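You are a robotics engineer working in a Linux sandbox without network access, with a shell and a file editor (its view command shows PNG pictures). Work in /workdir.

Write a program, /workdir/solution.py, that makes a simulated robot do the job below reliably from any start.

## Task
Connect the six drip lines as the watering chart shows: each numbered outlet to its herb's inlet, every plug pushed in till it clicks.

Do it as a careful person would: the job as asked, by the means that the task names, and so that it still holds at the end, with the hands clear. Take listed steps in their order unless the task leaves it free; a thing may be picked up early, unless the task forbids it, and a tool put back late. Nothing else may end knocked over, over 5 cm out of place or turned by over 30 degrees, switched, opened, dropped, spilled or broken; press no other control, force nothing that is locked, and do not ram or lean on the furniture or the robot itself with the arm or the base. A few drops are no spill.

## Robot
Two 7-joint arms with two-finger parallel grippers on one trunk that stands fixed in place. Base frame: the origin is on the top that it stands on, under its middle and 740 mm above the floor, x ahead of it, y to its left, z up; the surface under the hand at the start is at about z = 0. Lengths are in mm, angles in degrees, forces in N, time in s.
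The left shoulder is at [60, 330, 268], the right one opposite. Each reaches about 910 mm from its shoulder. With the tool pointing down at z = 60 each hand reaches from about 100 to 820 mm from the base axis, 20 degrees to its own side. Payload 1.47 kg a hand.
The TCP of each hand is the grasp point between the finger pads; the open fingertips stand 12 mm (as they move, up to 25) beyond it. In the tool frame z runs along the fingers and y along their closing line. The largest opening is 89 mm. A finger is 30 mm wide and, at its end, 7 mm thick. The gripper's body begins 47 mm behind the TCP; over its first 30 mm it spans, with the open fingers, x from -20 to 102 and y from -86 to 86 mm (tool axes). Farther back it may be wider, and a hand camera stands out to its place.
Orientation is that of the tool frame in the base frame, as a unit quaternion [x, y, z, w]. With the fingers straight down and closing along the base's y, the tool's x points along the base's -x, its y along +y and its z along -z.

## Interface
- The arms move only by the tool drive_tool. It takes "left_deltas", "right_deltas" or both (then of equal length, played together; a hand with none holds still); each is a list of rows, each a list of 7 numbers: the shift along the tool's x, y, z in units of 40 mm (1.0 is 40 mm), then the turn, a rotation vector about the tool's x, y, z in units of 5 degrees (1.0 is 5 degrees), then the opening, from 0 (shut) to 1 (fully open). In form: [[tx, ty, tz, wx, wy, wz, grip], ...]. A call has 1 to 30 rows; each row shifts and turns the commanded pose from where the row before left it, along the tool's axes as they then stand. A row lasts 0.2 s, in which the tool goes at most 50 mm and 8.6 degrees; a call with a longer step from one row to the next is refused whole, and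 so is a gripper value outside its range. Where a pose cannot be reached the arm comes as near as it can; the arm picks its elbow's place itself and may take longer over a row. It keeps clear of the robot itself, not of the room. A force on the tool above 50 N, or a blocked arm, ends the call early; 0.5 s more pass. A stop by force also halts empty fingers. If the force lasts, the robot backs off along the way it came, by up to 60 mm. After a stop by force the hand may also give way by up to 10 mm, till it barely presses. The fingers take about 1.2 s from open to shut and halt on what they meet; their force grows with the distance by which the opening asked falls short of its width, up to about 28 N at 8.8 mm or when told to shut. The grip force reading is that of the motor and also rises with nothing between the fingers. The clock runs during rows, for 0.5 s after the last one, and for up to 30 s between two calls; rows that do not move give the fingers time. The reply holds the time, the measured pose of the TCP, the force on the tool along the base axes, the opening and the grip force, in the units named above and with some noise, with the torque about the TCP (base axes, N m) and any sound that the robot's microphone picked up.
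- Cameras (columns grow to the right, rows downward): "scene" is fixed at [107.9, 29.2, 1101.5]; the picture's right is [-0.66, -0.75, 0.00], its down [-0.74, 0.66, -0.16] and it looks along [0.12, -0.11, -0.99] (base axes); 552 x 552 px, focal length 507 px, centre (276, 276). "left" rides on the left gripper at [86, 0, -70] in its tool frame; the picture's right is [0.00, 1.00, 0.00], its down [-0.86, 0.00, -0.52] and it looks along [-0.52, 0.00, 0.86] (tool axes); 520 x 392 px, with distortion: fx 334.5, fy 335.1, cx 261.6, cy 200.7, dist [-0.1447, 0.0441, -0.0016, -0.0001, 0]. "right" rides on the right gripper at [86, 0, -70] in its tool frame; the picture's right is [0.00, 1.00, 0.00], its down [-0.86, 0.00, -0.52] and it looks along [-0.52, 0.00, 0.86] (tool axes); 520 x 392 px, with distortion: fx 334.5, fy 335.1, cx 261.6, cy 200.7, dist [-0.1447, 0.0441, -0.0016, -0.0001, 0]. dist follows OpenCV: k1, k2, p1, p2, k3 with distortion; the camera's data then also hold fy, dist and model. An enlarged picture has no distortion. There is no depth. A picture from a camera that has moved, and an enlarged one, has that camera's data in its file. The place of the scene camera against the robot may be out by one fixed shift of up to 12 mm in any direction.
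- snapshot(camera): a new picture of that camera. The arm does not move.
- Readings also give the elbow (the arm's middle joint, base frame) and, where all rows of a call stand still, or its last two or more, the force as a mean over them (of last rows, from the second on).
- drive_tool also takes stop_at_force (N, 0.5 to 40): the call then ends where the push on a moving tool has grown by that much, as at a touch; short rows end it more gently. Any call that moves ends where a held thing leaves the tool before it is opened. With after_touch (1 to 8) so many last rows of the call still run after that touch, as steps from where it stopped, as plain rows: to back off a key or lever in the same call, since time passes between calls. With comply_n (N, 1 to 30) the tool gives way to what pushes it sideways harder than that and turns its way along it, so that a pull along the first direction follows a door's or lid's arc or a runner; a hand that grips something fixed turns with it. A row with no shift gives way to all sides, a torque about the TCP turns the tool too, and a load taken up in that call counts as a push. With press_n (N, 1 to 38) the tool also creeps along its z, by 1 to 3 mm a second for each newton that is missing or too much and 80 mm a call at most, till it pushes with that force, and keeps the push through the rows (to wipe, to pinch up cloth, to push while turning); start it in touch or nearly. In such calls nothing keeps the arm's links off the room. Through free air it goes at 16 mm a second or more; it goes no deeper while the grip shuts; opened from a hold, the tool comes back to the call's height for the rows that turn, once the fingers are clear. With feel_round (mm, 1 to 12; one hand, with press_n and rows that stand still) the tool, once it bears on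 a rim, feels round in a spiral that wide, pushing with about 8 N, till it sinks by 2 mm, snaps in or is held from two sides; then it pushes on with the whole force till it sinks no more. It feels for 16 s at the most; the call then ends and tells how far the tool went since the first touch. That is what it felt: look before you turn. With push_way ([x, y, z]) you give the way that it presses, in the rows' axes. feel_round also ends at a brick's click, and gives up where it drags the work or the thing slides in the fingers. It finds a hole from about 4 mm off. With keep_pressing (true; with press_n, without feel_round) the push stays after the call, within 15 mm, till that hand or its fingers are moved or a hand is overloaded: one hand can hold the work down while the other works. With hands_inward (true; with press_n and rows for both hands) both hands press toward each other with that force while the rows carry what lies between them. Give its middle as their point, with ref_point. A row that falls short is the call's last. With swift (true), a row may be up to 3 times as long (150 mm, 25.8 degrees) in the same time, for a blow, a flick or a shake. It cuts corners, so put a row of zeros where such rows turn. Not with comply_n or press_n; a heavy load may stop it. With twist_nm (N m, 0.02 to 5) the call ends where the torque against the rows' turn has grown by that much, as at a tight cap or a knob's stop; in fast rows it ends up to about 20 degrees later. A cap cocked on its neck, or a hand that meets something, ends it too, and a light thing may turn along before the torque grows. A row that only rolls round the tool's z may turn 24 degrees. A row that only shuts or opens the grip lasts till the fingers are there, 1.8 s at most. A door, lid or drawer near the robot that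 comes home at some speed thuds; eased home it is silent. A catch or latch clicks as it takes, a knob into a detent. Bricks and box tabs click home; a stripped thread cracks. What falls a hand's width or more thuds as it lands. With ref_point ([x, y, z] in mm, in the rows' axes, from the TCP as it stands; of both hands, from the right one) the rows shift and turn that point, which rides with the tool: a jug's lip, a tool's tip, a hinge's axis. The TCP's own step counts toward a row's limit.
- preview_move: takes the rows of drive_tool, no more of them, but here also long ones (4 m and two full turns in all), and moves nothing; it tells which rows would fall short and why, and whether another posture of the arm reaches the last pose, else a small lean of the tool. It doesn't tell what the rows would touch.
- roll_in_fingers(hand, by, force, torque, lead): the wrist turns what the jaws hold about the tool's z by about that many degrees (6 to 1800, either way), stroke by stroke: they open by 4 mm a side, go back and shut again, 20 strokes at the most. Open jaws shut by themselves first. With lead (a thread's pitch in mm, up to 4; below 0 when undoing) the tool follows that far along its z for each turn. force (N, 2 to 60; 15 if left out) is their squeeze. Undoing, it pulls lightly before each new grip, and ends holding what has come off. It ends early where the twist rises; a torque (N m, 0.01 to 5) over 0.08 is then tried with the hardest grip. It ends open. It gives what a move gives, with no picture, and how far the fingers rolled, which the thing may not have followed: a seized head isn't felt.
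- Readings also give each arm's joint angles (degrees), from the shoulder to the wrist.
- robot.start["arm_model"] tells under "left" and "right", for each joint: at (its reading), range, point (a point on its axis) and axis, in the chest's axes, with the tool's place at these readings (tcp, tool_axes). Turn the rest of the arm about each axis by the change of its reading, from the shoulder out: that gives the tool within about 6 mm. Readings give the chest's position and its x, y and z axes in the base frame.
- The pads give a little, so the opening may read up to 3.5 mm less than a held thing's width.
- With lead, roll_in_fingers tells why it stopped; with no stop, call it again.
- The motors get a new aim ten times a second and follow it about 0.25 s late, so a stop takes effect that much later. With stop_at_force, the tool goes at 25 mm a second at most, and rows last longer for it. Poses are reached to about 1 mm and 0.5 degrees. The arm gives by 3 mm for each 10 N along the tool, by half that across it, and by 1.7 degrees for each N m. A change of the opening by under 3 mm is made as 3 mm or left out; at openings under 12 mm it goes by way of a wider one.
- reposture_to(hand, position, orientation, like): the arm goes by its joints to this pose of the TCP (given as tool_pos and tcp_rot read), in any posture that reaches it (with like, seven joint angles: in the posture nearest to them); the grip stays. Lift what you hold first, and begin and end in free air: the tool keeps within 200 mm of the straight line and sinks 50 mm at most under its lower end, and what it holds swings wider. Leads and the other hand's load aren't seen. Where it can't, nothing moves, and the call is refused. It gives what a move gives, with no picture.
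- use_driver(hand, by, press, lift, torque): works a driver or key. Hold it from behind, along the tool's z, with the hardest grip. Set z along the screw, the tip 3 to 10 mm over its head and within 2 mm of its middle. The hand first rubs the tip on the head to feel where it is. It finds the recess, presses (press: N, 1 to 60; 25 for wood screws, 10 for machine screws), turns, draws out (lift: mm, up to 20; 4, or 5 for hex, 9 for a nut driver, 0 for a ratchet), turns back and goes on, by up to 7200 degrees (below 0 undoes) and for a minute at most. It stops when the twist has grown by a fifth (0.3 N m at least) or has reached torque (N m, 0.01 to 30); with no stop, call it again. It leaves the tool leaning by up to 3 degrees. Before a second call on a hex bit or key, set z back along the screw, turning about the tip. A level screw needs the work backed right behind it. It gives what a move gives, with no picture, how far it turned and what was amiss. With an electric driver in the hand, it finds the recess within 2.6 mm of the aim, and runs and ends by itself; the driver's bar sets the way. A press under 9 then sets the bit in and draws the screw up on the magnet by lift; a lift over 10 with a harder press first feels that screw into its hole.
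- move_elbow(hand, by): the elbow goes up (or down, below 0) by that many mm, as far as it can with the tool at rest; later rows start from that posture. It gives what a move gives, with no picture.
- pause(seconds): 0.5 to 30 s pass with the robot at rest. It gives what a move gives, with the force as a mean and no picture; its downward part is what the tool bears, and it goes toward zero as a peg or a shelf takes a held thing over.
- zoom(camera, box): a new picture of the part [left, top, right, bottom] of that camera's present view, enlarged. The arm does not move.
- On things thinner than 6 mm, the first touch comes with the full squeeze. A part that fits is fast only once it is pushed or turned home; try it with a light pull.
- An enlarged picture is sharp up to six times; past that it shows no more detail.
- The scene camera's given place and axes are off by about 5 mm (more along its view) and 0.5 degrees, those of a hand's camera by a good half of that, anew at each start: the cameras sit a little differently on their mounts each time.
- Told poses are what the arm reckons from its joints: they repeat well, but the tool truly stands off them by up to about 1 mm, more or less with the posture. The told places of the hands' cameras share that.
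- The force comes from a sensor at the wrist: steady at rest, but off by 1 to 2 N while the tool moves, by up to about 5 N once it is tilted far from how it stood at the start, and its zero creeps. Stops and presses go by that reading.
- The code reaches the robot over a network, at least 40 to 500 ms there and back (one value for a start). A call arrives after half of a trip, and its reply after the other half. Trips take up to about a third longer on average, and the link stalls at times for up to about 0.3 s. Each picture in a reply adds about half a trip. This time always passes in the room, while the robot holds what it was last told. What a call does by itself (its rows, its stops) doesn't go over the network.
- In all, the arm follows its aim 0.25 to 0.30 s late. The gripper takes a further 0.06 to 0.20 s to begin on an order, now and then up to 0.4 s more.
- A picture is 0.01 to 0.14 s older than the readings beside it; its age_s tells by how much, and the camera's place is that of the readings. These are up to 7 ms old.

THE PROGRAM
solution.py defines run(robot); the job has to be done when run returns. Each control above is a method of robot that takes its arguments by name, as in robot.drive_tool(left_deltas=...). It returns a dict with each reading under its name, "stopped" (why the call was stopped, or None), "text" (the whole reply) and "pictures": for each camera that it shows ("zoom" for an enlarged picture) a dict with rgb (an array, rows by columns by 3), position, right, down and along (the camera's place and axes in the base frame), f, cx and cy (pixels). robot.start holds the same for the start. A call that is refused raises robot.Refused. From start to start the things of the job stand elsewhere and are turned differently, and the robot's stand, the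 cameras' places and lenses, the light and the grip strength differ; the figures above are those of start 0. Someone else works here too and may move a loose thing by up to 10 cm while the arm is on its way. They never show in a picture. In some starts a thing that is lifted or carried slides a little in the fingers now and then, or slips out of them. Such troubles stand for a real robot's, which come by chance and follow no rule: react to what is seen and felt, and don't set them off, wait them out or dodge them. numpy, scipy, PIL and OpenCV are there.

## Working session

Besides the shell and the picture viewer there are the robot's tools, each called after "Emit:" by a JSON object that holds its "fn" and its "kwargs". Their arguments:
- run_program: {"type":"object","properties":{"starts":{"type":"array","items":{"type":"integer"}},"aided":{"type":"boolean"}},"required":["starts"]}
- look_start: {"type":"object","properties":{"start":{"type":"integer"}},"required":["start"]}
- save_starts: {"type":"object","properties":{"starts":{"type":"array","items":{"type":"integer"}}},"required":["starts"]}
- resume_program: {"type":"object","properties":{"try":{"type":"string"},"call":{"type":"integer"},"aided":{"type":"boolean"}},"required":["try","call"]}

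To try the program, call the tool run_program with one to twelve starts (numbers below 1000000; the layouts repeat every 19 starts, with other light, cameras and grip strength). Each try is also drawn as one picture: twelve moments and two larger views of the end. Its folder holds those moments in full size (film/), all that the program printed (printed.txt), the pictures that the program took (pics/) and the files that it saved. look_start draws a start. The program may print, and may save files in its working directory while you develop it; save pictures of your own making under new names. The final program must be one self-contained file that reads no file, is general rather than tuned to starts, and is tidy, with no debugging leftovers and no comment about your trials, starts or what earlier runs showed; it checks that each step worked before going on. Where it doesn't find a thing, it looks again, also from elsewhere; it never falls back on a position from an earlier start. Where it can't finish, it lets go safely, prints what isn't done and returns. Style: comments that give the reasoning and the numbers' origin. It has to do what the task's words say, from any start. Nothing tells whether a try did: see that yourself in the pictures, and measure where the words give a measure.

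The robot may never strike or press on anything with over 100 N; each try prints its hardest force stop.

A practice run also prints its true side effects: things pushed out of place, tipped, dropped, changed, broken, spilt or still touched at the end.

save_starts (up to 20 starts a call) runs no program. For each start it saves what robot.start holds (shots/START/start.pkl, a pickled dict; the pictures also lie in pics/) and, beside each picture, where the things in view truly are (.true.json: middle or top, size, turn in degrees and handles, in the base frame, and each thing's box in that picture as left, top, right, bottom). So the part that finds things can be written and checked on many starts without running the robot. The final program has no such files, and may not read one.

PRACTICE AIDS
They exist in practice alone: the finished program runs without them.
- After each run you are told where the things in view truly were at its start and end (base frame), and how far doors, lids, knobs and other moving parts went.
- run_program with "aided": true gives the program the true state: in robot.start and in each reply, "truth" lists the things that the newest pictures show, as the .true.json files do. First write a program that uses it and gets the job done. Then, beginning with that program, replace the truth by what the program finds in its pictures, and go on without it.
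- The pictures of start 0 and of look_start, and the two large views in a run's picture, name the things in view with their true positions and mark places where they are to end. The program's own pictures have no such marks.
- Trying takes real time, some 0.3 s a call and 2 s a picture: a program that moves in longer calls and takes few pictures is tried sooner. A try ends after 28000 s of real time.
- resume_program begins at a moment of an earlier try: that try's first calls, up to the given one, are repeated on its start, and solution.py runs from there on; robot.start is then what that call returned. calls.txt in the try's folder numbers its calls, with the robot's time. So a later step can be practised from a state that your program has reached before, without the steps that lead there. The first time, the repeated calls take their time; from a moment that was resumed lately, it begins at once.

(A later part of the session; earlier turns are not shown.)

```bash
cd /workdir; ls; ls src dev; wc -l src/*.py; cat dev/build.sh dev/final.sh; cat dev/t_press.py; cat dev/mkpress.py
```

```text
chartdata.pkl
dev
pics
runs
shots
solution.py
solution_027.py
src
src_016
src_017
src_019
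src_021
src_026
src_027
src_030
start0
dev:
base0.py
both.py
build.sh
calls.py
chart.py
chartdata.py
charttest.py
clicks.py
detall.py
detcmp.py
ed.py
ex1.py
ex2.py
ex3.py
ex4.py
ex5.py
ex6.py
ex7.py
ex8.py
final.sh
first.py
gaptest.py
inhand.py
joints.py
kin.py
lastplans.py
lg.py
lint.py
mkpress.py
mont.py
multi.py
near.py
old_motion.py
opts.py
pics.py
plans.py
pushes.py
rec.py
replay.py
retries.py
ringtest.py
seatdata.py
seats.py
states.py
stats.py
t_grip.py
t_press.py
t_shift.py
t_spread.py
u.py
whatif.py

src:
a_head.py
b_geom.py
c_motion.py
d_fit.py
e_rig.py
f_plug.py
g_work.py
h_job.py
   88 src/a_head.py
  100 src/b_geom.py
  251 src/c_motion.py
   58 src/d_fit.py
  208 src/e_rig.py
  240 src/f_plug.py
  352 src/g_work.py
  416 src/h_job.py
 1713 total
cd /workdir && cat src/*.py dev/rec.py > solution.py && python3 dev/lint.py
cd /workdir && cat src/*.py | grep -v '#DBG$' > solution.py && python3 -c "
import ast,re
s=open('/workdir/solution.py').read(); ast.parse(s)
print(len(s.split('\n')),'lines; longest',max(map(len,s.split('\n'))), 'prints',len(re.findall(r'print\(',s)), re.findall(r'DBG|TRUE|PLANS|MAXFAIL|truth|open\(',s))"

def _run(robot):
    link = Link(robot)
    hand = Hand(link, "left"); hand.mount_error = np.array([0.9, -3.1, -0.4]); hand.asked = 0
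    socket = Socket(np.array([438.5, 229.8, 43.0]), heading(0.5), "x", False, colour="red")
    hold = Hold(hand, Plug("red", socket.seat, socket.axis)); hand.ease(-3 * socket.axis)
    if PLAIN.holds(hand) and not hold.is_lodged(socket): return
    let_go(hand)
    secure(hand, socket)
    print(socket.gap, [(t['centre'], t.get('tilt')) for t in robot.last['truth'] if t['name'] == "red plug"])
# dev/mkpress.py RUN call : harness that goes on from a stuck push
import re,sys,numpy as np
n=lambda s:[float(v) for v in s.split()]
T=open(f'/workdir/runs/{sys.argv[1]}/printed.txt').read(); call=int(sys.argv[2])
L=[l for l in T.split('\n') if l.startswith('[') and int(l[1:l.index(']')])<=call]
k=max(i for i,l in enumerate(L) if 'STEP' in l); name,hand=re.search(r"\('(.*?)', '(\w+)'",L[k]).groups(); col=L[k].split()[4]
m=n(re.findall(r'mount \[(.*)\]',T)[hand=='left']); g=re.search(r'\] '+name+r' \[(.*)\] (\S+)',T); c=np.array(n(g[1]))
for l in L[k:]:
    if (r:=re.search(r'ring \[(.*)\] clarity (\S+)',l)) and float(r[2])>1.4: c+=n(r[1])
open('/workdir/dev/t_press.py','w').write(f'''
def _run(robot):
    link = Link(robot)
    hand = Hand(link, "{hand}"); hand.mount_error = np.array({m}); hand.asked = 0
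    socket = Socket(np.array({c.tolist()}), heading({g[2]}), "x", {name[0]=='o'}, colour="{col}")
    hold = Hold(hand, Plug("{col}", socket.seat, socket.axis)); hand.ease(-3 * socket.axis)
    if PLAIN.holds(hand) and not hold.is_lodged(socket): return
    let_go(hand)
    secure(hand, socket)
    print(socket.gap, [(t['centre'], t.get('tilt')) for t in robot.last['truth'] if t['name'] == "{col} plug"])
''')
```

```bash
cd /workdir; cat src/a_head.py src/b_geom.py src/c_motion.py
```

```text
"""Connect six drip lines, each from a numbered outlet to the inlet that the watering chart names.

1. Survey. The hand cameras find the twelve brass sockets. The chart's digits and
   words are matched with the labels above the sockets, which pairs them.
2. Choose. Before each step the mat is looked over anew, since the lines drag each
   other about and someone may have moved one. The two plugs of a line are told by
   their colour; any line may serve any pair. A plug that the fingers cannot get at,
   or that is in the way, is first shifted or pulled to a free place.
3. Connect. A plug is taken by its body and held before its socket, where one picture
   shows both. It is pushed in till it clicks, let go, and seen to sit flush. If it
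   does not, it is gripped anew and pushed again.
4. Check. All plugs are looked at again at the end, and whenever one is heard to pop out.

Lengths are in mm, angles in degrees and forces in N, in the base frame unless said otherwise.
"""
import contextlib
import itertools
from dataclasses import dataclass, replace

import cv2
import numpy as np
from scipy import ndimage
from scipy.optimize import linear_sum_assignment
from scipy.spatial.transform import Rotation

UP = np.array([0.0, 0.0, 1.0])

# The gripper (data sheet, and its outline as the hand camera sees it; tool axes).
FULL_OPENING = 88.8
FINGER_REACH = 25.0        # from the TCP to the tips when nearly shut
HEEL = np.array([14.4, 0.0, FINGER_REACH])         # the tips' corner on the camera's side
HAND_CORNERS = np.array([  # what stands out when nearly shut: tips, knuckles, camera, a box in front
    [x, y * side, z] for side in (1, -1) for x, y, z in
    ((-15, 17, 25), (15, 17, 25), (-20, 62, -50), (20, 62, -50), (110, 25, -60), (-55, 15, -77))])
FINGER_EDGES = np.array([  # of one open finger: pad's far side, pad's end, tip, back
    [[-14.4, 44.4, 7.0], [-14.4, 44.4, -16.0]],
    [[-10.0, 44.4, 10.7], [11.0, 44.4, 10.7]],
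    [[13.2, 47.5, 12.6], [13.2, 51.5, 12.6]],
    [[13.2, 53.4, 9.0], [13.2, 53.4, -2.0]]])

# The arms (from their joint model). The keys tell whether the wrist is folded under.
WRIST = 247.0              # from the TCP back to the wrist
REACH = {False: (208, 715), True: (120, 555)}      # of the wrist from the arm's foot, hand low
# The middle of the last joint's working range. The outer inlets need it past its stop at -175
# degrees; within 400 mm of its foot the arm makes up for that by swinging its elbow.
MID_TWIST = {False: -48, True: 0}
PARKED = {False: np.array([17, -54, -20, 138, -16, 94, -86]), True: np.array([46, -30, -40, 120, 161, -83, 102])}
HALF_FOLDED = np.array([25, -50, -25, 135, 75, 0, 0])      # wrist straight, hand about level
LANE, LANE_HEIGHT = 240.0, 200.0                   # hands travel so far before the feet and so high

# A plug, measured in close pictures: a hexagonal body, a nose before it, a boot behind.
BODY_HALF = 13.0
BODY_RADIUS = 8.08         # to a corner; 14 mm across the flats
NOSE = 12.0
BOOT, BOOT_RADIUS = 10.0, 4.5
LINE_RADIUS = 3.0
HUES = {"red": 357, "orange": 18, "yellow": 49, "green": 132, "blue": 222}
COLOURS = (*HUES, "white")

# A socket: a dark hole with a thin white rim, inside a brass ring (radii).
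RIM, RING_INNER, RING_OUTER = 3.6, 5.7, 8.2

# How a plug is held. The hand leans back, or the box on its front would meet the plants before
# the plug is home. It leans no more than that, since the fingers' heels stand on the mat and
# their pads must still reach below the body's widest edge. The body stands 8 mm proud of them.
TILT = 7.0
PLAY = 4.8                                         # by so much the fingers open wider than the body
MAT = 2.0                                          # the mat's thickness
LYING = MAT + 7.0                                  # height of a lying plug's axis
CARRY = 62.0                                       # and of a carried one: above the seated plugs
LINE_OPENING = 13.0
TANGLE = 180.0             # up to so far to each side of the outlets, the lines that are plugged in lie in loops

# Plugging in.
STAGING = 70.0             # so far short of its seat a held plug can be turned freely
STAND_OFF = 14.0           # from here the camera sees the whole ring above the nose
MOUTH, CATCH = 2.8, 8.1    # how deep the nose seems to be when it bears on the socket's rim, and on the catch
CLICKED, FLUSH = 4.5, 2.0  # the widest gap between body and face of a plug past the catch, and of one that is home
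FIRM_PUSH = 18.0           # about what the catch takes
GRIPPED_PUSH = 26.0        # from here on a plug slides back through the fingers
HARDEST_PUSH = 36.0        # plugs take up to about 35 N, and the arm stops at 50
GIVE = np.array([0.5, 0.2, 0.2])                   # mm per N that the arm yields, along the base's axes


class Setback(Exception):
    """A step did not work. The job looks again and tries another way."""


# ---------------------------------------------------------------- geometry

def unit(v):
    v = np.asarray(v, float)
    return v / np.maximum(np.linalg.norm(v, axis=-1, keepdims=True), 1e-9)


def heading(yaw):
    """The level direction at an angle from the base's x."""
    return np.array([np.cos(np.radians(yaw)), np.sin(np.radians(yaw)), 0.0])


def yaw_of(v):
    return float(np.degrees(np.arctan2(v[1], v[0])))


def wrap(angle):
    return (angle + 180.0) % 360.0 - 180.0


def at_height(p, z):
    return np.array([p[0], p[1], z], float)


def about_z(angle):
    return Rotation.from_euler("z", angle, degrees=True).as_matrix()


def attitude(yaw, tilt=0.0, roll=0.0):
    """Tool axes with the fingers down and the camera looking along yaw.

    Tilt swings the fingertips forward, roll swings them to the left.
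    """
    turn = Rotation.from_euler("ZXY", [yaw, roll, -tilt], degrees=True)
    return turn.as_matrix() @ np.diag([-1.0, 1.0, -1.0])


def turn_between(a, b):
    """Rotation vector in degrees, in the axes a, that turns a into b."""
    return Rotation.from_matrix(a.T @ b).as_rotvec(degrees=True)


def between(start, end, step, turn):
    """Poses along the straight way from start (left out) to end."""
    (p, a), (q, b) = start, end
    w = turn_between(a, b)
    n = int(np.ceil(max(np.linalg.norm(q - p) / step, np.linalg.norm(w) / turn, 1)))
    return [(p + (q - p) * t, a @ Rotation.from_rotvec(w * t, degrees=True).as_matrix())
            for t in np.arange(1, n + 1) / n]


def sample(image, uv):
    """Bilinear values of an image at pixel places of any shape (..., 2)."""
    rows = np.ascontiguousarray(uv, np.float32).reshape(len(uv), -1, 2)
    values = [cv2.remap(image, rows[i:i + 30000], None, cv2.INTER_LINEAR, borderMode=cv2.BORDER_REPLICATE)
              for i in range(0, len(rows), 30000)]      # OpenCV takes under 2^15 rows at once
    return np.concatenate(values).reshape(uv.shape[:-1] + image.shape[2:])


class View:
    """A picture together with the camera that took it."""

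    def __init__(self, picture, shift=0.0):
        self.rgb = np.asarray(picture["rgb"], np.float32)
        self.eye = np.asarray(picture["position"], float) + shift
        self.axes = np.array([picture[k] for k in ("right", "down", "along")], float).T
        self.focal = np.array([picture["f"], picture.get("fy", picture["f"])], float)
        self.centre = np.array([picture["cx"], picture["cy"]], float)
        self.dist = np.asarray(picture.get("dist", np.zeros(5)), float)
        self.size = np.array(self.rgb.shape[1::-1])

    def project(self, points):
        c = (np.asarray(points, float) - self.eye) @ self.axes
        # The lens polynomial folds back far outside the picture, hence the clip.
        n = np.clip(c[..., :2] / np.maximum(c[..., 2:], 1.0), -1.5, 1.5)
        if self.dist.any():
            k1, k2, p1, p2, k3 = self.dist
            x, y = n[..., 0], n[..., 1]
            r = x * x + y * y
            n = np.stack([x * k + 2 * p1 * x * y + p2 * (r + 2 * x * x),
                          y * k + 2 * p2 * x * y + p1 * (r + 2 * y * y)], -1)
        return n * self.focal + self.centre

    def sees(self, points, margin=1.0):
        uv = self.project(points)
        return ((uv >= margin) & (uv <= self.size - 1 - margin)).all(-1)

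    def aside(self, point):
        """How many pixels to the side of the picture's middle a point lies."""
        return abs(self.project(point)[0] - self.centre[0])

    def onto(self, point, z):
        """Where the line of sight through a point meets the height z."""
        return self.eye + (point - self.eye) * (z - self.eye[2]) / (point[2] - self.eye[2])

    def colours(self, points):
        return sample(self.rgb, self.project(points))


# ------------------------------------------------------------------ motion

class Link:
    """The robot, its newest readings and what it has heard, shared by both hands."""

    def __init__(self, robot):
        self.robot = robot
        self.state = dict(robot.start)
        self.sounds = ""

    def call(self, control, **arguments):
        try:
            reply = getattr(self.robot, control)(**arguments)
        except self.robot.Refused as refusal:
            raise Setback(f"{control} was refused: {refusal}") from None
        if "left_tool_pos" in reply:
            self.state = reply
        self.sounds += str(reply.get("heard") or "")
        if reply.get('heard'): print('heard', reply['heard'])  #DBG
        return reply


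class Hand:
    """One arm with its gripper and camera, driven in base coordinates.

    With the wrist in its usual posture the elbow cannot bend enough for plugs
    near the arm's foot. With the wrist folded under it can, but the reach is
    shorter. So the posture is chosen anew for each plug.
    """

    def __init__(self, link, name):
        self.link, self.name = link, name
        self.side = 1 if name == "left" else -1
        start = link.robot.start
        self.model = start["arm_model"][name]
        self.chest = np.array(start["chest position"]), np.array(start["chest axes"]).T
        self.foot = at_height(self.chest[0] + self.chest[1] @ self.model["point"][0], 0)
        self.parking = self.pose_at(PARKED[False])
        self.asked = self.opening
        self.mount_error = np.zeros(3)
        # The camera's model in the tool's frame, to aim pictures before they are taken.
        self.camera = self.snapshot()
        position, axes = self.pose
        self.camera.eye = (self.camera.eye - position) @ axes
        self.camera.axes = axes.T @ self.camera.axes

    def reading(self, name):
        return np.array(self.link.state[f"{self.name}_{name}"], float)

    @property
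    def position(self):
        return self.reading("tool_pos")

    @property
    def axes(self):
        return Rotation.from_quat(self.reading("tcp_rot")).as_matrix()

    @property
    def pose(self):
        return self.position, self.axes

    @property
    def joints(self):
        return self.reading("joint angles")

    @property
    def opening(self):
        return float(self.reading("opening"))

    @property
    def force(self):
        return self.reading("ft_force")

    @property
    def folded(self):
        return bool(abs(self.joints[4]) > 90 and self.joints[5] < 0)

    def rows(self, way):
        grip = float(np.clip(self.asked / FULL_OPENING, 0, 1))
        return [np.round([*((q - p) @ a / 40), *(turn_between(a, b) / 5), grip], 6).tolist()
                for (p, a), (q, b) in zip(way, way[1:])]

    def drive(self, *poses, step=35.0, turn=8.0, rest=0, **options):
        """Go straight through poses in rows of at most step and turn. True unless stopped."""
        way = [self.pose]
        for pose in poses:
            way += between(way[-1], pose, step, turn)
        rows = self.rows(way + way[-1:] * rest)
        for i in range(0, len(rows), 30):
            if self.link.call("drive_tool", **{f"{self.name}_deltas": rows[i:i + 30]}, **options)["stopped"]:
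                return False
        return True

    def reaches(self, *poses):
        way = [self.pose]
        for pose in poses:
            way += self.sweep(way[-1], pose)
        reply = self.link.call("preview_move", **{f"{self.name}_deltas": self.rows(way)})
        if "fall short" in reply["text"]: print(reply["text"], self.joints)  #DBG
        return "fall short" not in reply["text"]

    def shift(self, by, **options):
        return self.drive((self.position + by, self.axes), **options)

    def is_at(self, pose, slack=1):
        return (np.linalg.norm(pose[0] - self.position) < 4 * slack
                and np.linalg.norm(turn_between(self.axes, pose[1])) < 2 * slack)

    def move(self, *poses, slack=1, **options):
        """Like drive, but the last pose has to be reached; the arm gets a second go at it."""
        if self.drive(*poses, **options) and not self.is_at(poses[-1]):
            self.drive(poses[-1], **options)
        if not self.is_at(poses[-1], slack):
            raise Setback(self.link.state["stopped"] or f"the {self.name} arm fell short")

    def set_opening(self, opening):
        self.asked = opening
        return self.drive(rest=1)

    def push_on(self, way, axes, rest):
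        """One more short step of a push. Under load the arm bends sideways too, which this steers against."""
        load = self.force - rest
        return self.drive((self.position + 2.5 * way + (load - load @ way * way) * GIVE, axes), step=2)

    def ease(self, rest):
        """Give way till the hand feels about that force, so that nothing springs as the fingers open."""
        for _ in range(3):
            load = self.force - rest
            if np.linalg.norm(load) < 5:
                break
            self.shift(load * GIVE, step=5)

    def arm_line(self, pose):
        """From the arm's foot to under its wrist."""
        return at_height(pose[0] - WRIST * pose[1][:, 2] - self.foot, 0)

    def twist(self, pose, folded, near=None):
        """The last joint's angle at a pose with the elbow up, counted within half a turn of near.

        With that joint at 0 the camera looks toward the arm's foot, or about away
        from it if the wrist is folded.
        """
        near = MID_TWIST[folded] if near is None else near
        yaw = yaw_of(pose[1][:, 1]) - 90 - yaw_of(self.arm_line(pose))
        return near + wrap(self.side * yaw + (20 if folded else -180) - near)

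    def turning(self, start, goal, folded, twist=None):
        """The change of yaw from start to goal, taken the way round that keeps the last joint off its stop."""
        return (wrap(yaw_of(self.arm_line(goal)) - yaw_of(self.arm_line(start)))
                + self.side * (self.twist(goal, folded) - self.twist(start, folded, twist)))

    def sweep(self, start, goal, twist=None):
        """Poses that lead from start to goal, less than half a turn apart."""
        angle = self.turning(start, goal, self.folded, twist)
        parts = int(abs(angle) // 150) + 1
        return [(start[0] + (goal[0] - start[0]) * t, about_z(angle * t) @ start[1])
                for t in np.arange(1, parts) / parts] + [goal]

    def effort(self, start, goal, folded):
        """A cost for carrying something from start to goal in one posture; infinite if it is out of reach."""
        spans = [np.linalg.norm(self.arm_line(pose)) for pose in (start, goal)]
        twists = [self.twist(pose, folded) for pose in (start, goal)]
        near, far = REACH[folded]
        if not all(near < span < (far if abs(twist) < 170 else 400) for span, twist in zip(spans, twists)):
            return np.inf
        # The other arm stands in the way from about 200 mm beyond the middle, and round its foot.
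        if self.side * start[0][1] < -200 or np.linalg.norm(start[0] - self.foot * [1, -1, 1]) < 220:
            return np.inf
        # Looking at the start takes some more twist, and the hand must keep off the arm's own foot.
        outline = start[0] + HAND_CORNERS @ start[1].T - self.foot
        if abs(twists[0] - MID_TWIST[folded]) > 162 or np.linalg.norm(outline[:, :2], axis=1).min() < 72:
            return np.inf
        return abs(self.turning(start, goal, folded)) / 90 + spans[0] / 60 + spans[1] / 200 + folded

    def travel(self, goal):
        """Bring the empty hand about to a pose, by way of the free lane between the arms' feet and the rig."""
        if self.is_at(goal):
            return
        here, axes = self.pose
        height = max(LANE_HEIGHT, min(here[2], goal[0][2]))
        enter, leave = (np.array([self.foot[0] + LANE, here[1] + t * (goal[0][1] - here[1]), height])
                        for t in (0.15, 0.85))
        self.move((at_height(here, max(here[2], 100)), axes), (enter, axes),
                  *self.sweep((enter, axes), (leave, goal[1]), self.joints[6]), goal, step=45.0, slack=6)

    def pose_at(self, joints):
        position, axes = np.array(self.model["tcp"]), np.array(self.model["tool_axes"]).T
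        for i in reversed(range(7)):
            turn = Rotation.from_rotvec(unit(self.model["axis"][i]) * (joints[i] - self.model["at"][i]), True)
            position = turn.apply(position - self.model["point"][i]) + self.model["point"][i]
            axes = turn.as_matrix() @ axes
        return self.chest[0] + self.chest[1] @ position, self.chest[1] @ axes

    def hop(self, joints):
        """Go to a posture by joints, in stages so short that the hand cannot stray on its way."""
        stages = int(np.abs(joints - self.joints).max() // 50) + 1
        for stage in np.linspace(self.joints, joints, stages + 1)[1:]:
            position, axes = self.pose_at(stage)
            # The robot's search for a way is a matter of chance, so a refusal is not final.
            for _ in range(5):
                with contextlib.suppress(Setback):
                    self.link.call("reposture_to", hand=self.name, position=position.tolist(), like=stage.tolist(),
                                   orientation=Rotation.from_matrix(axes).as_quat().tolist())
                    break
            print('   hop', self.name, stage.round(), self.joints.round(), self.position.round(), _)  #DBG
            if not self.is_at((position, axes), 2):
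                raise Setback(f"the {self.name} arm did not change its posture")

    def settle(self, folded):
        """Take a known posture if the wrist has to be turned over or the elbow has wandered off.

        This is done high above the mat, where the swinging hand meets nothing.
        """
        if folded == self.folded and abs(self.joints[2]) < 90 and self.reading("elbow")[2] > 420:
            return
        print('settle', self.name, folded, self.joints, self.reading('elbow'))  #DBG
        self.travel(self.parking)
        if abs(self.joints[2]) > 90:
            # The shoulder has turned over. With the upper arm upright its first and third
            # joint are in line, and can be unwound against each other with the hand at rest.
            upright = PARKED[self.folded] * [1, 0, 1, 0, 1, 1, 1] + [0, 0, 0, 85, 0, 0, 0]
            wound = np.array([1, 0, -1, 0, 0, 0, 0])
            self.hop(upright + wound * ((self.joints - upright) @ wound) / 2)
            self.hop(upright)
        self.hop(PARKED[self.folded])
        if folded != self.folded:
            self.hop(HALF_FOLDED)
            self.hop(PARKED[folded])

    def pose_for_eye(self, eye, axes):
        """The tool pose that puts the camera at eye."""
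        return np.asarray(eye, float) - axes @ self.camera.eye, axes

    def snapshot(self):
        picture = self.link.call("snapshot", camera=self.name)["pictures"][self.name]
        return View(picture, self.axes @ self.mount_error)

    def zoom(self, points, around=0.0):
        """An enlarged picture of the points and of so many mm around them."""
        local = (np.reshape(points, (-1, 3)) - self.position) @ self.axes - self.mount_error
        size = self.camera.size
        uv = np.clip(self.camera.project(local), 0, size)
        rim = around * self.camera.focal / np.linalg.norm(local - self.camera.eye, axis=1).min()
        low, high = np.maximum(uv.min(0) - rim, 0), np.minimum(uv.max(0) + rim, size)
        span = size * np.clip(((high - low) / size).max(), 1 / 6, 1)
        corner = np.clip((low + high - span) / 2, 0, size - span)
        box = [int(round(v)) for v in (*corner, *(corner + span))]
        picture = self.link.call("zoom", camera=self.name, box=box)["pictures"]["zoom"]
        return View(picture, self.axes @ self.mount_error)
```

```bash
cd /workdir; cat src/g_work.py
```

```text
# ----------------------------------------------------------- handling one plug

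@dataclass(frozen=True)
class Grip:
    """A way to take a plug: how far the hand is turned against it, and how far it leans back.

    Only the plain one serves to plug in. The others get a plug away from a box, an arm's foot
    or a neighbour. Turned by a quarter, the fingers stand on the boot and the nose and take
    the body by its ends, so that they need no free ground at all.
    """
    turn: int = 0
    tilt: float = TILT

    @property
    def by_ends(self):
        return self.turn % 180 != 0

    @property
    def widths(self):
        """The least and the most that the body measures between the fingers."""
        return (2 * BODY_HALF, 2 * BODY_HALF) if self.by_ends else (14.0, 2 * BODY_RADIUS)

    def holds(self, hand):
        return self.widths[0] - 1.5 < hand.opening < self.widths[1] + 1.5

    def pose(self, centre, yaw, pitch=0.0, lean=0.0):
        """The tool pose with the body's middle there."""
        # From the heels to that middle the tips rise by 3 mm from the mat, or by 5 mm to the top of the boot.
        rise, below = (5, 5 - BOOT_RADIUS) if self.by_ends else (3, 6.7)
        heel = np.array([-rise / np.tan(np.radians(self.tilt)), 0, -below])
        axes = Rotation.from_euler("ZY", [yaw, -pitch], True).as_matrix() @ attitude(self.turn, self.tilt, lean)
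        return centre - axes @ (HEEL - heel @ attitude(0, self.tilt)), axes

    def pinches(self, plug, other):
        """Whether the nose of another plug would get between the fingers too."""
        position, axes = self.pose(plug.centre, plug.yaw)
        along, aside, _ = np.abs((other.tip - position) @ axes)
        return not other.is_near(plug, 15) and along < 17 and aside < (self.widths[1] + PLAY) / 2 + 3

    def soles(self, plug):
        """Points all over the ends of the open fingers as they stand at a plug."""
        position, axes = self.pose(plug.centre, plug.yaw)
        aside = np.outer([1, -1], (self.widths[1] + PLAY) / 2 + np.arange(1, 7)).ravel()
        return position + np.array(list(itertools.product(range(-14, 15, 2), aside, [FINGER_REACH]))) @ axes.T


PLAIN = Grip()
GRIPS = [*(Grip(turn, tilt) for turn in (0, 180) for tilt in (TILT, 16, 25)),
         *(Grip(turn, tilt) for turn in (90, -90) for tilt in (12, 25)),
         # A little askew, the hand can stand square to a box; the closing fingers turn the plug.
         *(Grip(turn, 12) for turn in (80, 100, -80, -100))]


def is_clear(pose, face, plants=23):
    """Whether the hand keeps off the sockets' face, the plugs in it, and the plants so much farther back."""
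    x, _, z = (pose[0] + HAND_CORNERS @ pose[1].T - face).T
    # The boxes end 70 mm above the sockets. Only the fingertips fit between seated plugs.
    return bool((x < np.select([z > 70, (z < 20) & (HAND_CORNERS[:, 2] < 0)], [plants, -45], -1)).all())


def has_room(pose, socket):
    """Whether the hand is clear before that socket. No plants grow on the outlets' box."""
    return is_clear(pose, socket.centre, 50) if socket.is_outlet else is_clear(pose, socket.centre)


def raised(pose, by):
    return pose[0] + by * UP, pose[1]


def look_pose(hand, point, yaw):
    """The camera nearly above a point and clear of the fingers, so that the ground on both sides shows."""
    return hand.pose_for_eye(point - 60 * heading(yaw) + 170 * UP, attitude(yaw, 3))


def examine(hand, plug, overview, front):
    """Find a plug again from close by, as it may lie up on other lines or have been moved: (plug, view)."""
    view = hand.zoom(plug.centre, 60)
    found = []
    for z in LYING + np.arange(0, 50, 10):
        expected = overview.onto(plug.centre, z)
        for seen in Plan([view], expected - 70, expected + 70, z, front).plugs(plug.colour):
            off = np.linalg.norm(seen.centre - expected)
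            if off < 30:
                found.append((seen.clarity - off / 200 - z / 400, seen))
    if not found:
        raise Setback(f"the {plug.colour} plug is not where it was seen")
    return fit_plug([view], max(found, key=lambda entry: entry[0])[1], [2, 2, 3, 5, 6, 12]), view


def reach_down(hand, pose):
    """Set the open fingers firmly down at a pose. False if they first had to roll a line out of their way."""
    hand.move(raised(pose, 18), step=10, stop_at_force=8)
    # The moving arm's own sway can pass for a touch, so an early stop gets a second go.
    for _ in range(2):
        hand.drive(raised(pose, -3), step=2.5, stop_at_force=4)
        print('   down', hand.position - pose[0], hand.force, bool(hand.link.state['stopped']))  #DBG
        early = hand.position[2] - pose[0][2]
        if early < 2.5:
            break
    if early > 12:
        raise Setback("the fingers came down on a plug")
    # About 6 N, or a plug that rolls as it is squeezed would lift the hand off itself.
    hand.shift(-2 * UP)
    if early >= 2.5:
        opening = hand.asked
        hand.set_opening(opening + 28)
        hand.shift(20 * UP)
        hand.asked = opening
    return early < 2.5


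def pick(hand, grip, plug, views, onward):
    """Take a plug by its body, to go on through those poses. Gives the plug as it was last seen."""
    # Close to an arm's foot the hand has to lean away from it.
    for lean in np.sign(heading(plug.yaw + grip.turn)[1]) * np.array([0, 3, 6]):
        pose = grip.pose(plug.centre, plug.yaw, 0, lean)
        if hand.reaches(pose, raised(pose, CARRY), *onward):
            break
    else:
        raise Setback(f"the {hand.name} arm cannot take the {plug.colour} plug where it has to go")
    for _ in range(1 if grip.by_ends else 3):
        # A second, lower view gives the height: the plug may be lying on another line.
        hand.move(raised(pose, 32), stop_at_force=8)
        plug = fit_plug([*views, hand.zoom(plug.centre, 28)], plug, [2, 2, 3 if views else 0.7, 3, 5, 12])
        print('pick', plug.centre, 'yaw %.1f pitch %.1f roll %.1f clarity %.2f lean %d' % (plug.yaw, plug.pitch, plug.roll, plug.clarity, lean), hand.joints, TRUE(hand, plug))  #DBG
        if plug.clarity < 1.95:
            raise Setback(f"the {plug.colour} plug does not show clearly")
        pose = grip.pose(plug.centre, plug.yaw, np.clip(plug.pitch, -20 if grip == PLAIN else -8, 8), lean)
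        if reach_down(hand, pose):
            break
        views = []                 # the plug may have been stirred since
    else:
        raise Setback(f"the fingers find no room at the {plug.colour} plug")
    hand.set_opening(0)
    print('shut', hand.opening, hand.force, hand.position[2], hand.link.state['stopped'])  #DBG
    if not grip.holds(hand):
        raise Setback(f"the fingers missed the {plug.colour} plug")
    return plug


def lay_down(hand, pose, height):
    """Put a plug down with the tool at that pose, or on the way there if its line holds it back."""
    here, axes = hand.pose
    # The hand rises at a slant, to get out from under what may hang above the plug.
    aloft = at_height(here + 0.3 * (pose[0] - here), max(here[2], pose[0][2] + height)), axes
    hand.drive(raised(hand.pose, 5), aloft, *hand.sweep(aloft, raised(pose, height)), step=10, stop_at_force=5)
    hand.drive((at_height(hand.position, pose[0][2]), hand.axes), step=4, stop_at_force=4)
    print('laid', hand.position - pose[0], hand.opening)  #DBG
    let_go(hand)


def let_go(hand):
    """Open just enough to pass the neighbours, and rise clear."""
    hand.set_opening(max(hand.opening, 2 * BODY_RADIUS) + PLAY if hand.asked < 10 else hand.asked)
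    hand.shift(-50 * hand.axes[:, 2], step=15)


class Hold:
    """A plug in the plain grip."""

    def __init__(self, hand, plug):
        self.hand, self.pose, self.width = hand, hand.pose, hand.opening
        position, axes = self.pose
        # Closing, the pads centre the plug and turn it along themselves.
        flatten = np.eye(3) - np.outer(axes[:, 1], axes[:, 1])
        self.seen = replace(plug, centre=position + flatten @ (plug.centre - position),
                            axis=unit(flatten @ plug.axis))

    @property
    def plug(self):
        return self.seen.carried(self.pose, self.hand.pose)

    def check(self):
        if not PLAIN.holds(self.hand):
            raise Setback(f"the {self.seen.colour} plug has slipped out of the fingers")

    def facing(self, socket, depth):
        """The tool pose with the plug level and its nose so deep in a socket (below 0: before it)."""
        position, axes = self.pose
        along, tip = self.seen.axis @ axes, (self.seen.tip - position) @ axes
        yaw, tilt = socket.yaw - np.degrees(np.arcsin(along[1])), np.degrees(np.arctan2(along[2], -along[0]))
        # If need be, the hand leans back a little more; the plug then swivels in the pads as it goes in.
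        for extra in range(0, 11, 2):
            wanted = attitude(yaw, tilt + extra)
            if has_room((socket.centre + NOSE * socket.axis - wanted @ tip, wanted), socket):
                break
        return socket.centre + depth * socket.axis - wanted @ tip, wanted

    def before(self, socket):
        """The pose at carrying height from which a socket is approached."""
        return raised(self.facing(socket, NOSE - STAGING), CARRY - socket.centre[2])

    def carry(self, *poses, **options):
        self.hand.move(*poses, step=20, turn=6, **options)
        self.check()

    def measure(self, view):
        """See how the plug lies in the fingers by now. Gives how far its tip is from where it was thought."""
        before = self.plug
        # The opening tells the roll but for its sign; the pads give by 0.25 mm.
        roll = np.degrees(np.arccos(np.clip((self.hand.opening + 0.25) / (2 * BODY_RADIUS), 0.866, 1)))
        guess = replace(before, roll=30.0 if roll > 20 else 0.0)
        # One picture leaves the distance open. So the height is taken to be what it was,
        # unless the plug has rolled on a pad, which changes the opening.
        ahead, up = (1, 2) if abs(self.hand.opening - self.width) > 1 else (3, 0.35)
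        self.seen = fit_plug([view], guess, [ahead, 0.4, up, 1, 5, 5])
        self.pose, self.width = self.hand.pose, self.hand.opening
        p = self.seen; print('in hand', p.centre - before.centre, 'tip', p.tip - before.tip, 'yaw %.1f pitch %.1f roll %.1f clarity %.2f opening %.1f' % (p.yaw - before.yaw, p.pitch - before.pitch, p.roll, p.clarity, self.hand.opening), TRUE(self.hand, p))  #DBG
        return np.linalg.norm(self.seen.tip - before.tip)

    def depth(self, socket):
        return float((self.plug.tip - socket.centre) @ socket.axis)

    def correct(self, socket):
        """Take the nose to be touching the rim. That fixes its place on the camera's line of sight."""
        farther = MOUTH - self.depth(socket)
        sight = self.seen.tip - self.pose[0] - self.pose[1] @ self.hand.camera.eye
        self.seen = replace(self.seen, centre=self.seen.centre + sight * farther / (sight @ self.seen.axis))
        print('corrected %.1f' % farther)  #DBG

    def has_entered(self, socket):
        return self.depth(socket) > (MOUTH + CATCH) / 2

    def is_lodged(self, socket):
        """Whether the nose is in the hole, and so cannot be moved to either side."""
        aside, forces = np.cross(UP, socket.axis), []
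        for by in (2.5, -5, 2.5):
            self.hand.shift(by * aside)
            forces.append(self.hand.force @ aside)
        print('lodged?', np.array(forces))  #DBG
        return forces[1] - forces[0] > 8

    def push_home(self, socket, rest, in_hole=False):
        """Push harder step by step till the plug is home, or bears on the rim. True if it has clicked."""
        hand, axis = self.hand, socket.axis
        axes, clicked = self.facing(socket, 0)[1], False
        for _ in range(22):
            push = (rest - hand.force) @ axis
            print('   push %.1f' % self.depth(socket), hand.force - rest, turn_between(axes, hand.axes), self.plug.tip - socket.centre)  #DBG
            if push > (FIRM_PUSH if clicked else GRIPPED_PUSH if in_hole or self.has_entered(socket) else 9):
                break
            # The plug may roll out of the fingers, or slide back through them till the hand nears the boxes.
            if not (PLAIN.holds(hand) and has_room((hand.position - axis, axes), socket)):
                break
            # The click comes before the end of the way, so at least one more step follows it.
            clicked = "snap" in hand.link.sounds
            if not hand.push_on(axis, axes, rest):
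                break
        # A light push is left, since a pull of 5 N may undo the plug.
        hand.ease(rest - 3 * axis)
        return "snap" in hand.link.sounds

    def aim(self, socket):
        """Hold the plug just before the socket, and find both in one picture: the camera's errors then cancel."""
        hand = self.hand
        for _ in range(3):
            # From above, so that a line before the socket is laid down and not pushed into it.
            position, axes = self.facing(socket, -STAND_OFF)
            self.carry((at_height(position, hand.position[2]), axes), (position, axes))
            view = hand.zoom([self.plug.centre - BODY_HALF * socket.axis, socket.centre], 13)
            hole, clarity = fit_ring([view], socket.centre, socket.axis, 0.8)
            print('ring', hole - socket.centre, 'clarity %.2f' % clarity, hand.joints)  #DBG
            if clarity > 1.4 and np.linalg.norm(hole - socket.centre) < 12:
                socket.centre = hole
            if self.measure(view) < 2.5:
                break
        if self.seen.clarity < 1.2 or not has_room(self.facing(socket, NOSE), socket):
            raise Setback(f"the {self.seen.colour} plug sits badly in the fingers")

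    def insert(self, socket):
        """Push the plug in. If it may be let go there, True; if not, it is drawn back."""
        hand, axis = self.hand, socket.axis
        self.aim(socket)
        rest = hand.force
        hand.link.sounds = hand.link.sounds.replace("snap", "")
        self.carry(self.facing(socket, -6))
        hand.drive(self.facing(socket, 5), step=2, stop_at_force=10)
        print('entered %.1f' % self.depth(socket), self.plug.tip - socket.centre, hand.force, bool(hand.link.state['stopped']))  #DBG
        clicked = self.push_home(socket, rest)
        if not (clicked or self.has_entered(socket)):
            self.correct(socket)
            hand.drive(rest=2, press_n=10, feel_round=4, push_way=(axis @ hand.axes).tolist())
            print('felt %.1f' % self.depth(socket), self.plug.tip - socket.centre, hand.force, hand.link.state['stopped'])  #DBG
            clicked = self.push_home(socket, rest, in_hole="sank" in str(hand.link.state["stopped"]))
        print('clicked', clicked, 'depth %.1f' % self.depth(socket), self.plug.tip - socket.centre, hand.force - rest)  #DBG
        # A plug that sticks before the catch, or has left the fingers there, can be pressed home from behind.
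        if clicked or not PLAIN.holds(hand) or self.has_entered(socket) and self.is_lodged(socket):
            return True
        hand.shift(-(STAND_OFF + self.depth(socket)) * axis, step=4)
        return False


def gap_at(socket, view):
    """How far the body of the socket's plug stands off the face in a picture; infinite if it shows no plug there."""
    # It is either home, or hangs loosely before the catch.
    plug = max((fit_plug([view], Plug(socket.colour, socket.seat - gap * socket.axis, socket.axis), spread)
                for gap, spread in ((0, [2.5, 1.2, 1.2, 1, 1, 12]), (7, [2.5, 1.5, 1.5, 3, 3, 12]))),
               key=lambda fit: fit.clarity)
    if plug.clarity < 1.5:
        return np.inf
    # One picture leaves the distance open, but the nose is at the hole's height.
    front = view.onto(plug.centre + BODY_HALF * plug.axis, socket.centre[2])
    # The ring's upper edge tells best where the face is, if it shows above the body.
    gaps = np.arange(0, NOSE - 2, 0.1)
    centres, arc = front + gaps[:, None, None] * socket.axis, spokes(socket.axis, np.arange(40, 141, 5))
    brass = blur(view.rgb[..., 1] - view.rgb[..., 2], 0.8)
    inner, outer = (sample(brass, view.project(centres + (RING_OUTER + d) * arc)) for d in (-0.5, 0.5))
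    edge = np.arcsinh((inner - outer) / 10).mean(1)
    print('seated?', socket.name, socket.colour, plug.centre - socket.seat, 'clarity %.2f' % plug.clarity, 'gap %.1f %.1f edge %.1f' % ((socket.centre - front) @ socket.axis, gaps[edge.argmax()], edge.max()))  #DBG
    return gaps[edge.argmax()] if edge.max() > 1.5 else (socket.centre - front) @ socket.axis


def press(hand, socket):
    """Push a plug home that stands off the face, after freeing a line that may be caught in the gap."""
    # Leaning back twice as far as usual, the hand has room to touch the face with its fingertips.
    # Then they wipe down it on both sides of the plug, to 5 mm below its body.
    position, axes = raised(Grip(0, 2 * TILT).pose(socket.seat - 6 * socket.axis, socket.yaw), 30)
    hand.move((position, axes), step=10, stop_at_force=8)
    hand.drive((position + 10 * socket.axis, axes), step=1, stop_at_force=3)
    print('touched', hand.position - position, hand.force, bool(hand.link.state['stopped']))  #DBG
    top = hand.position - socket.axis, axes
    hand.drive(top, raised(top, -42), step=5, stop_at_force=12)
    print('wiped', hand.position - position, hand.force, bool(hand.link.state['stopped']))  #DBG
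    # Upright and loosely round the boot, the fingers' edges bear on the body's back and cannot slip.
    # They are 30 mm wide, and set out from 3 mm behind it.
    behind = (socket.centre - (socket.gap + 2 * BODY_HALF + 18) * socket.axis + (FINGER_REACH - 10) * UP,
              attitude(socket.yaw))
    hand.move((position, axes), raised(behind, 30), behind, step=5, stop_at_force=8)
    hand.set_opening(2 * BOOT_RADIUS + 0.5)
    print('behind', hand.position - socket.centre, hand.opening, hand.force)  #DBG
    rest = hand.force
    for _ in range(22):
        print('   press', hand.position - socket.centre, hand.opening, hand.force - rest)  #DBG
        if not ((rest - hand.force) @ socket.axis < HARDEST_PUSH and has_room(hand.pose, socket)
                and hand.push_on(socket.axis, behind[1], rest)):
            break
    hand.ease(rest)
    print('back', hand.position - socket.centre, hand.opening, hand.force)  #DBG
    let_go(hand)


def secure(hand, socket):
    """See from close above that the socket's plug sits flush, or make it so. If it is gone, it is struck off."""
    socket.gap = gap_at(socket, hand.zoom(socket.seat, 30))
    while FLUSH < socket.gap < np.inf and socket.pressed < 4:
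        socket.pressed += 1
        press(hand, socket)
        socket.gap = gap_at(socket, hand.zoom(socket.seat, 30))
    if socket.gap == np.inf:
        socket.colour = None
```

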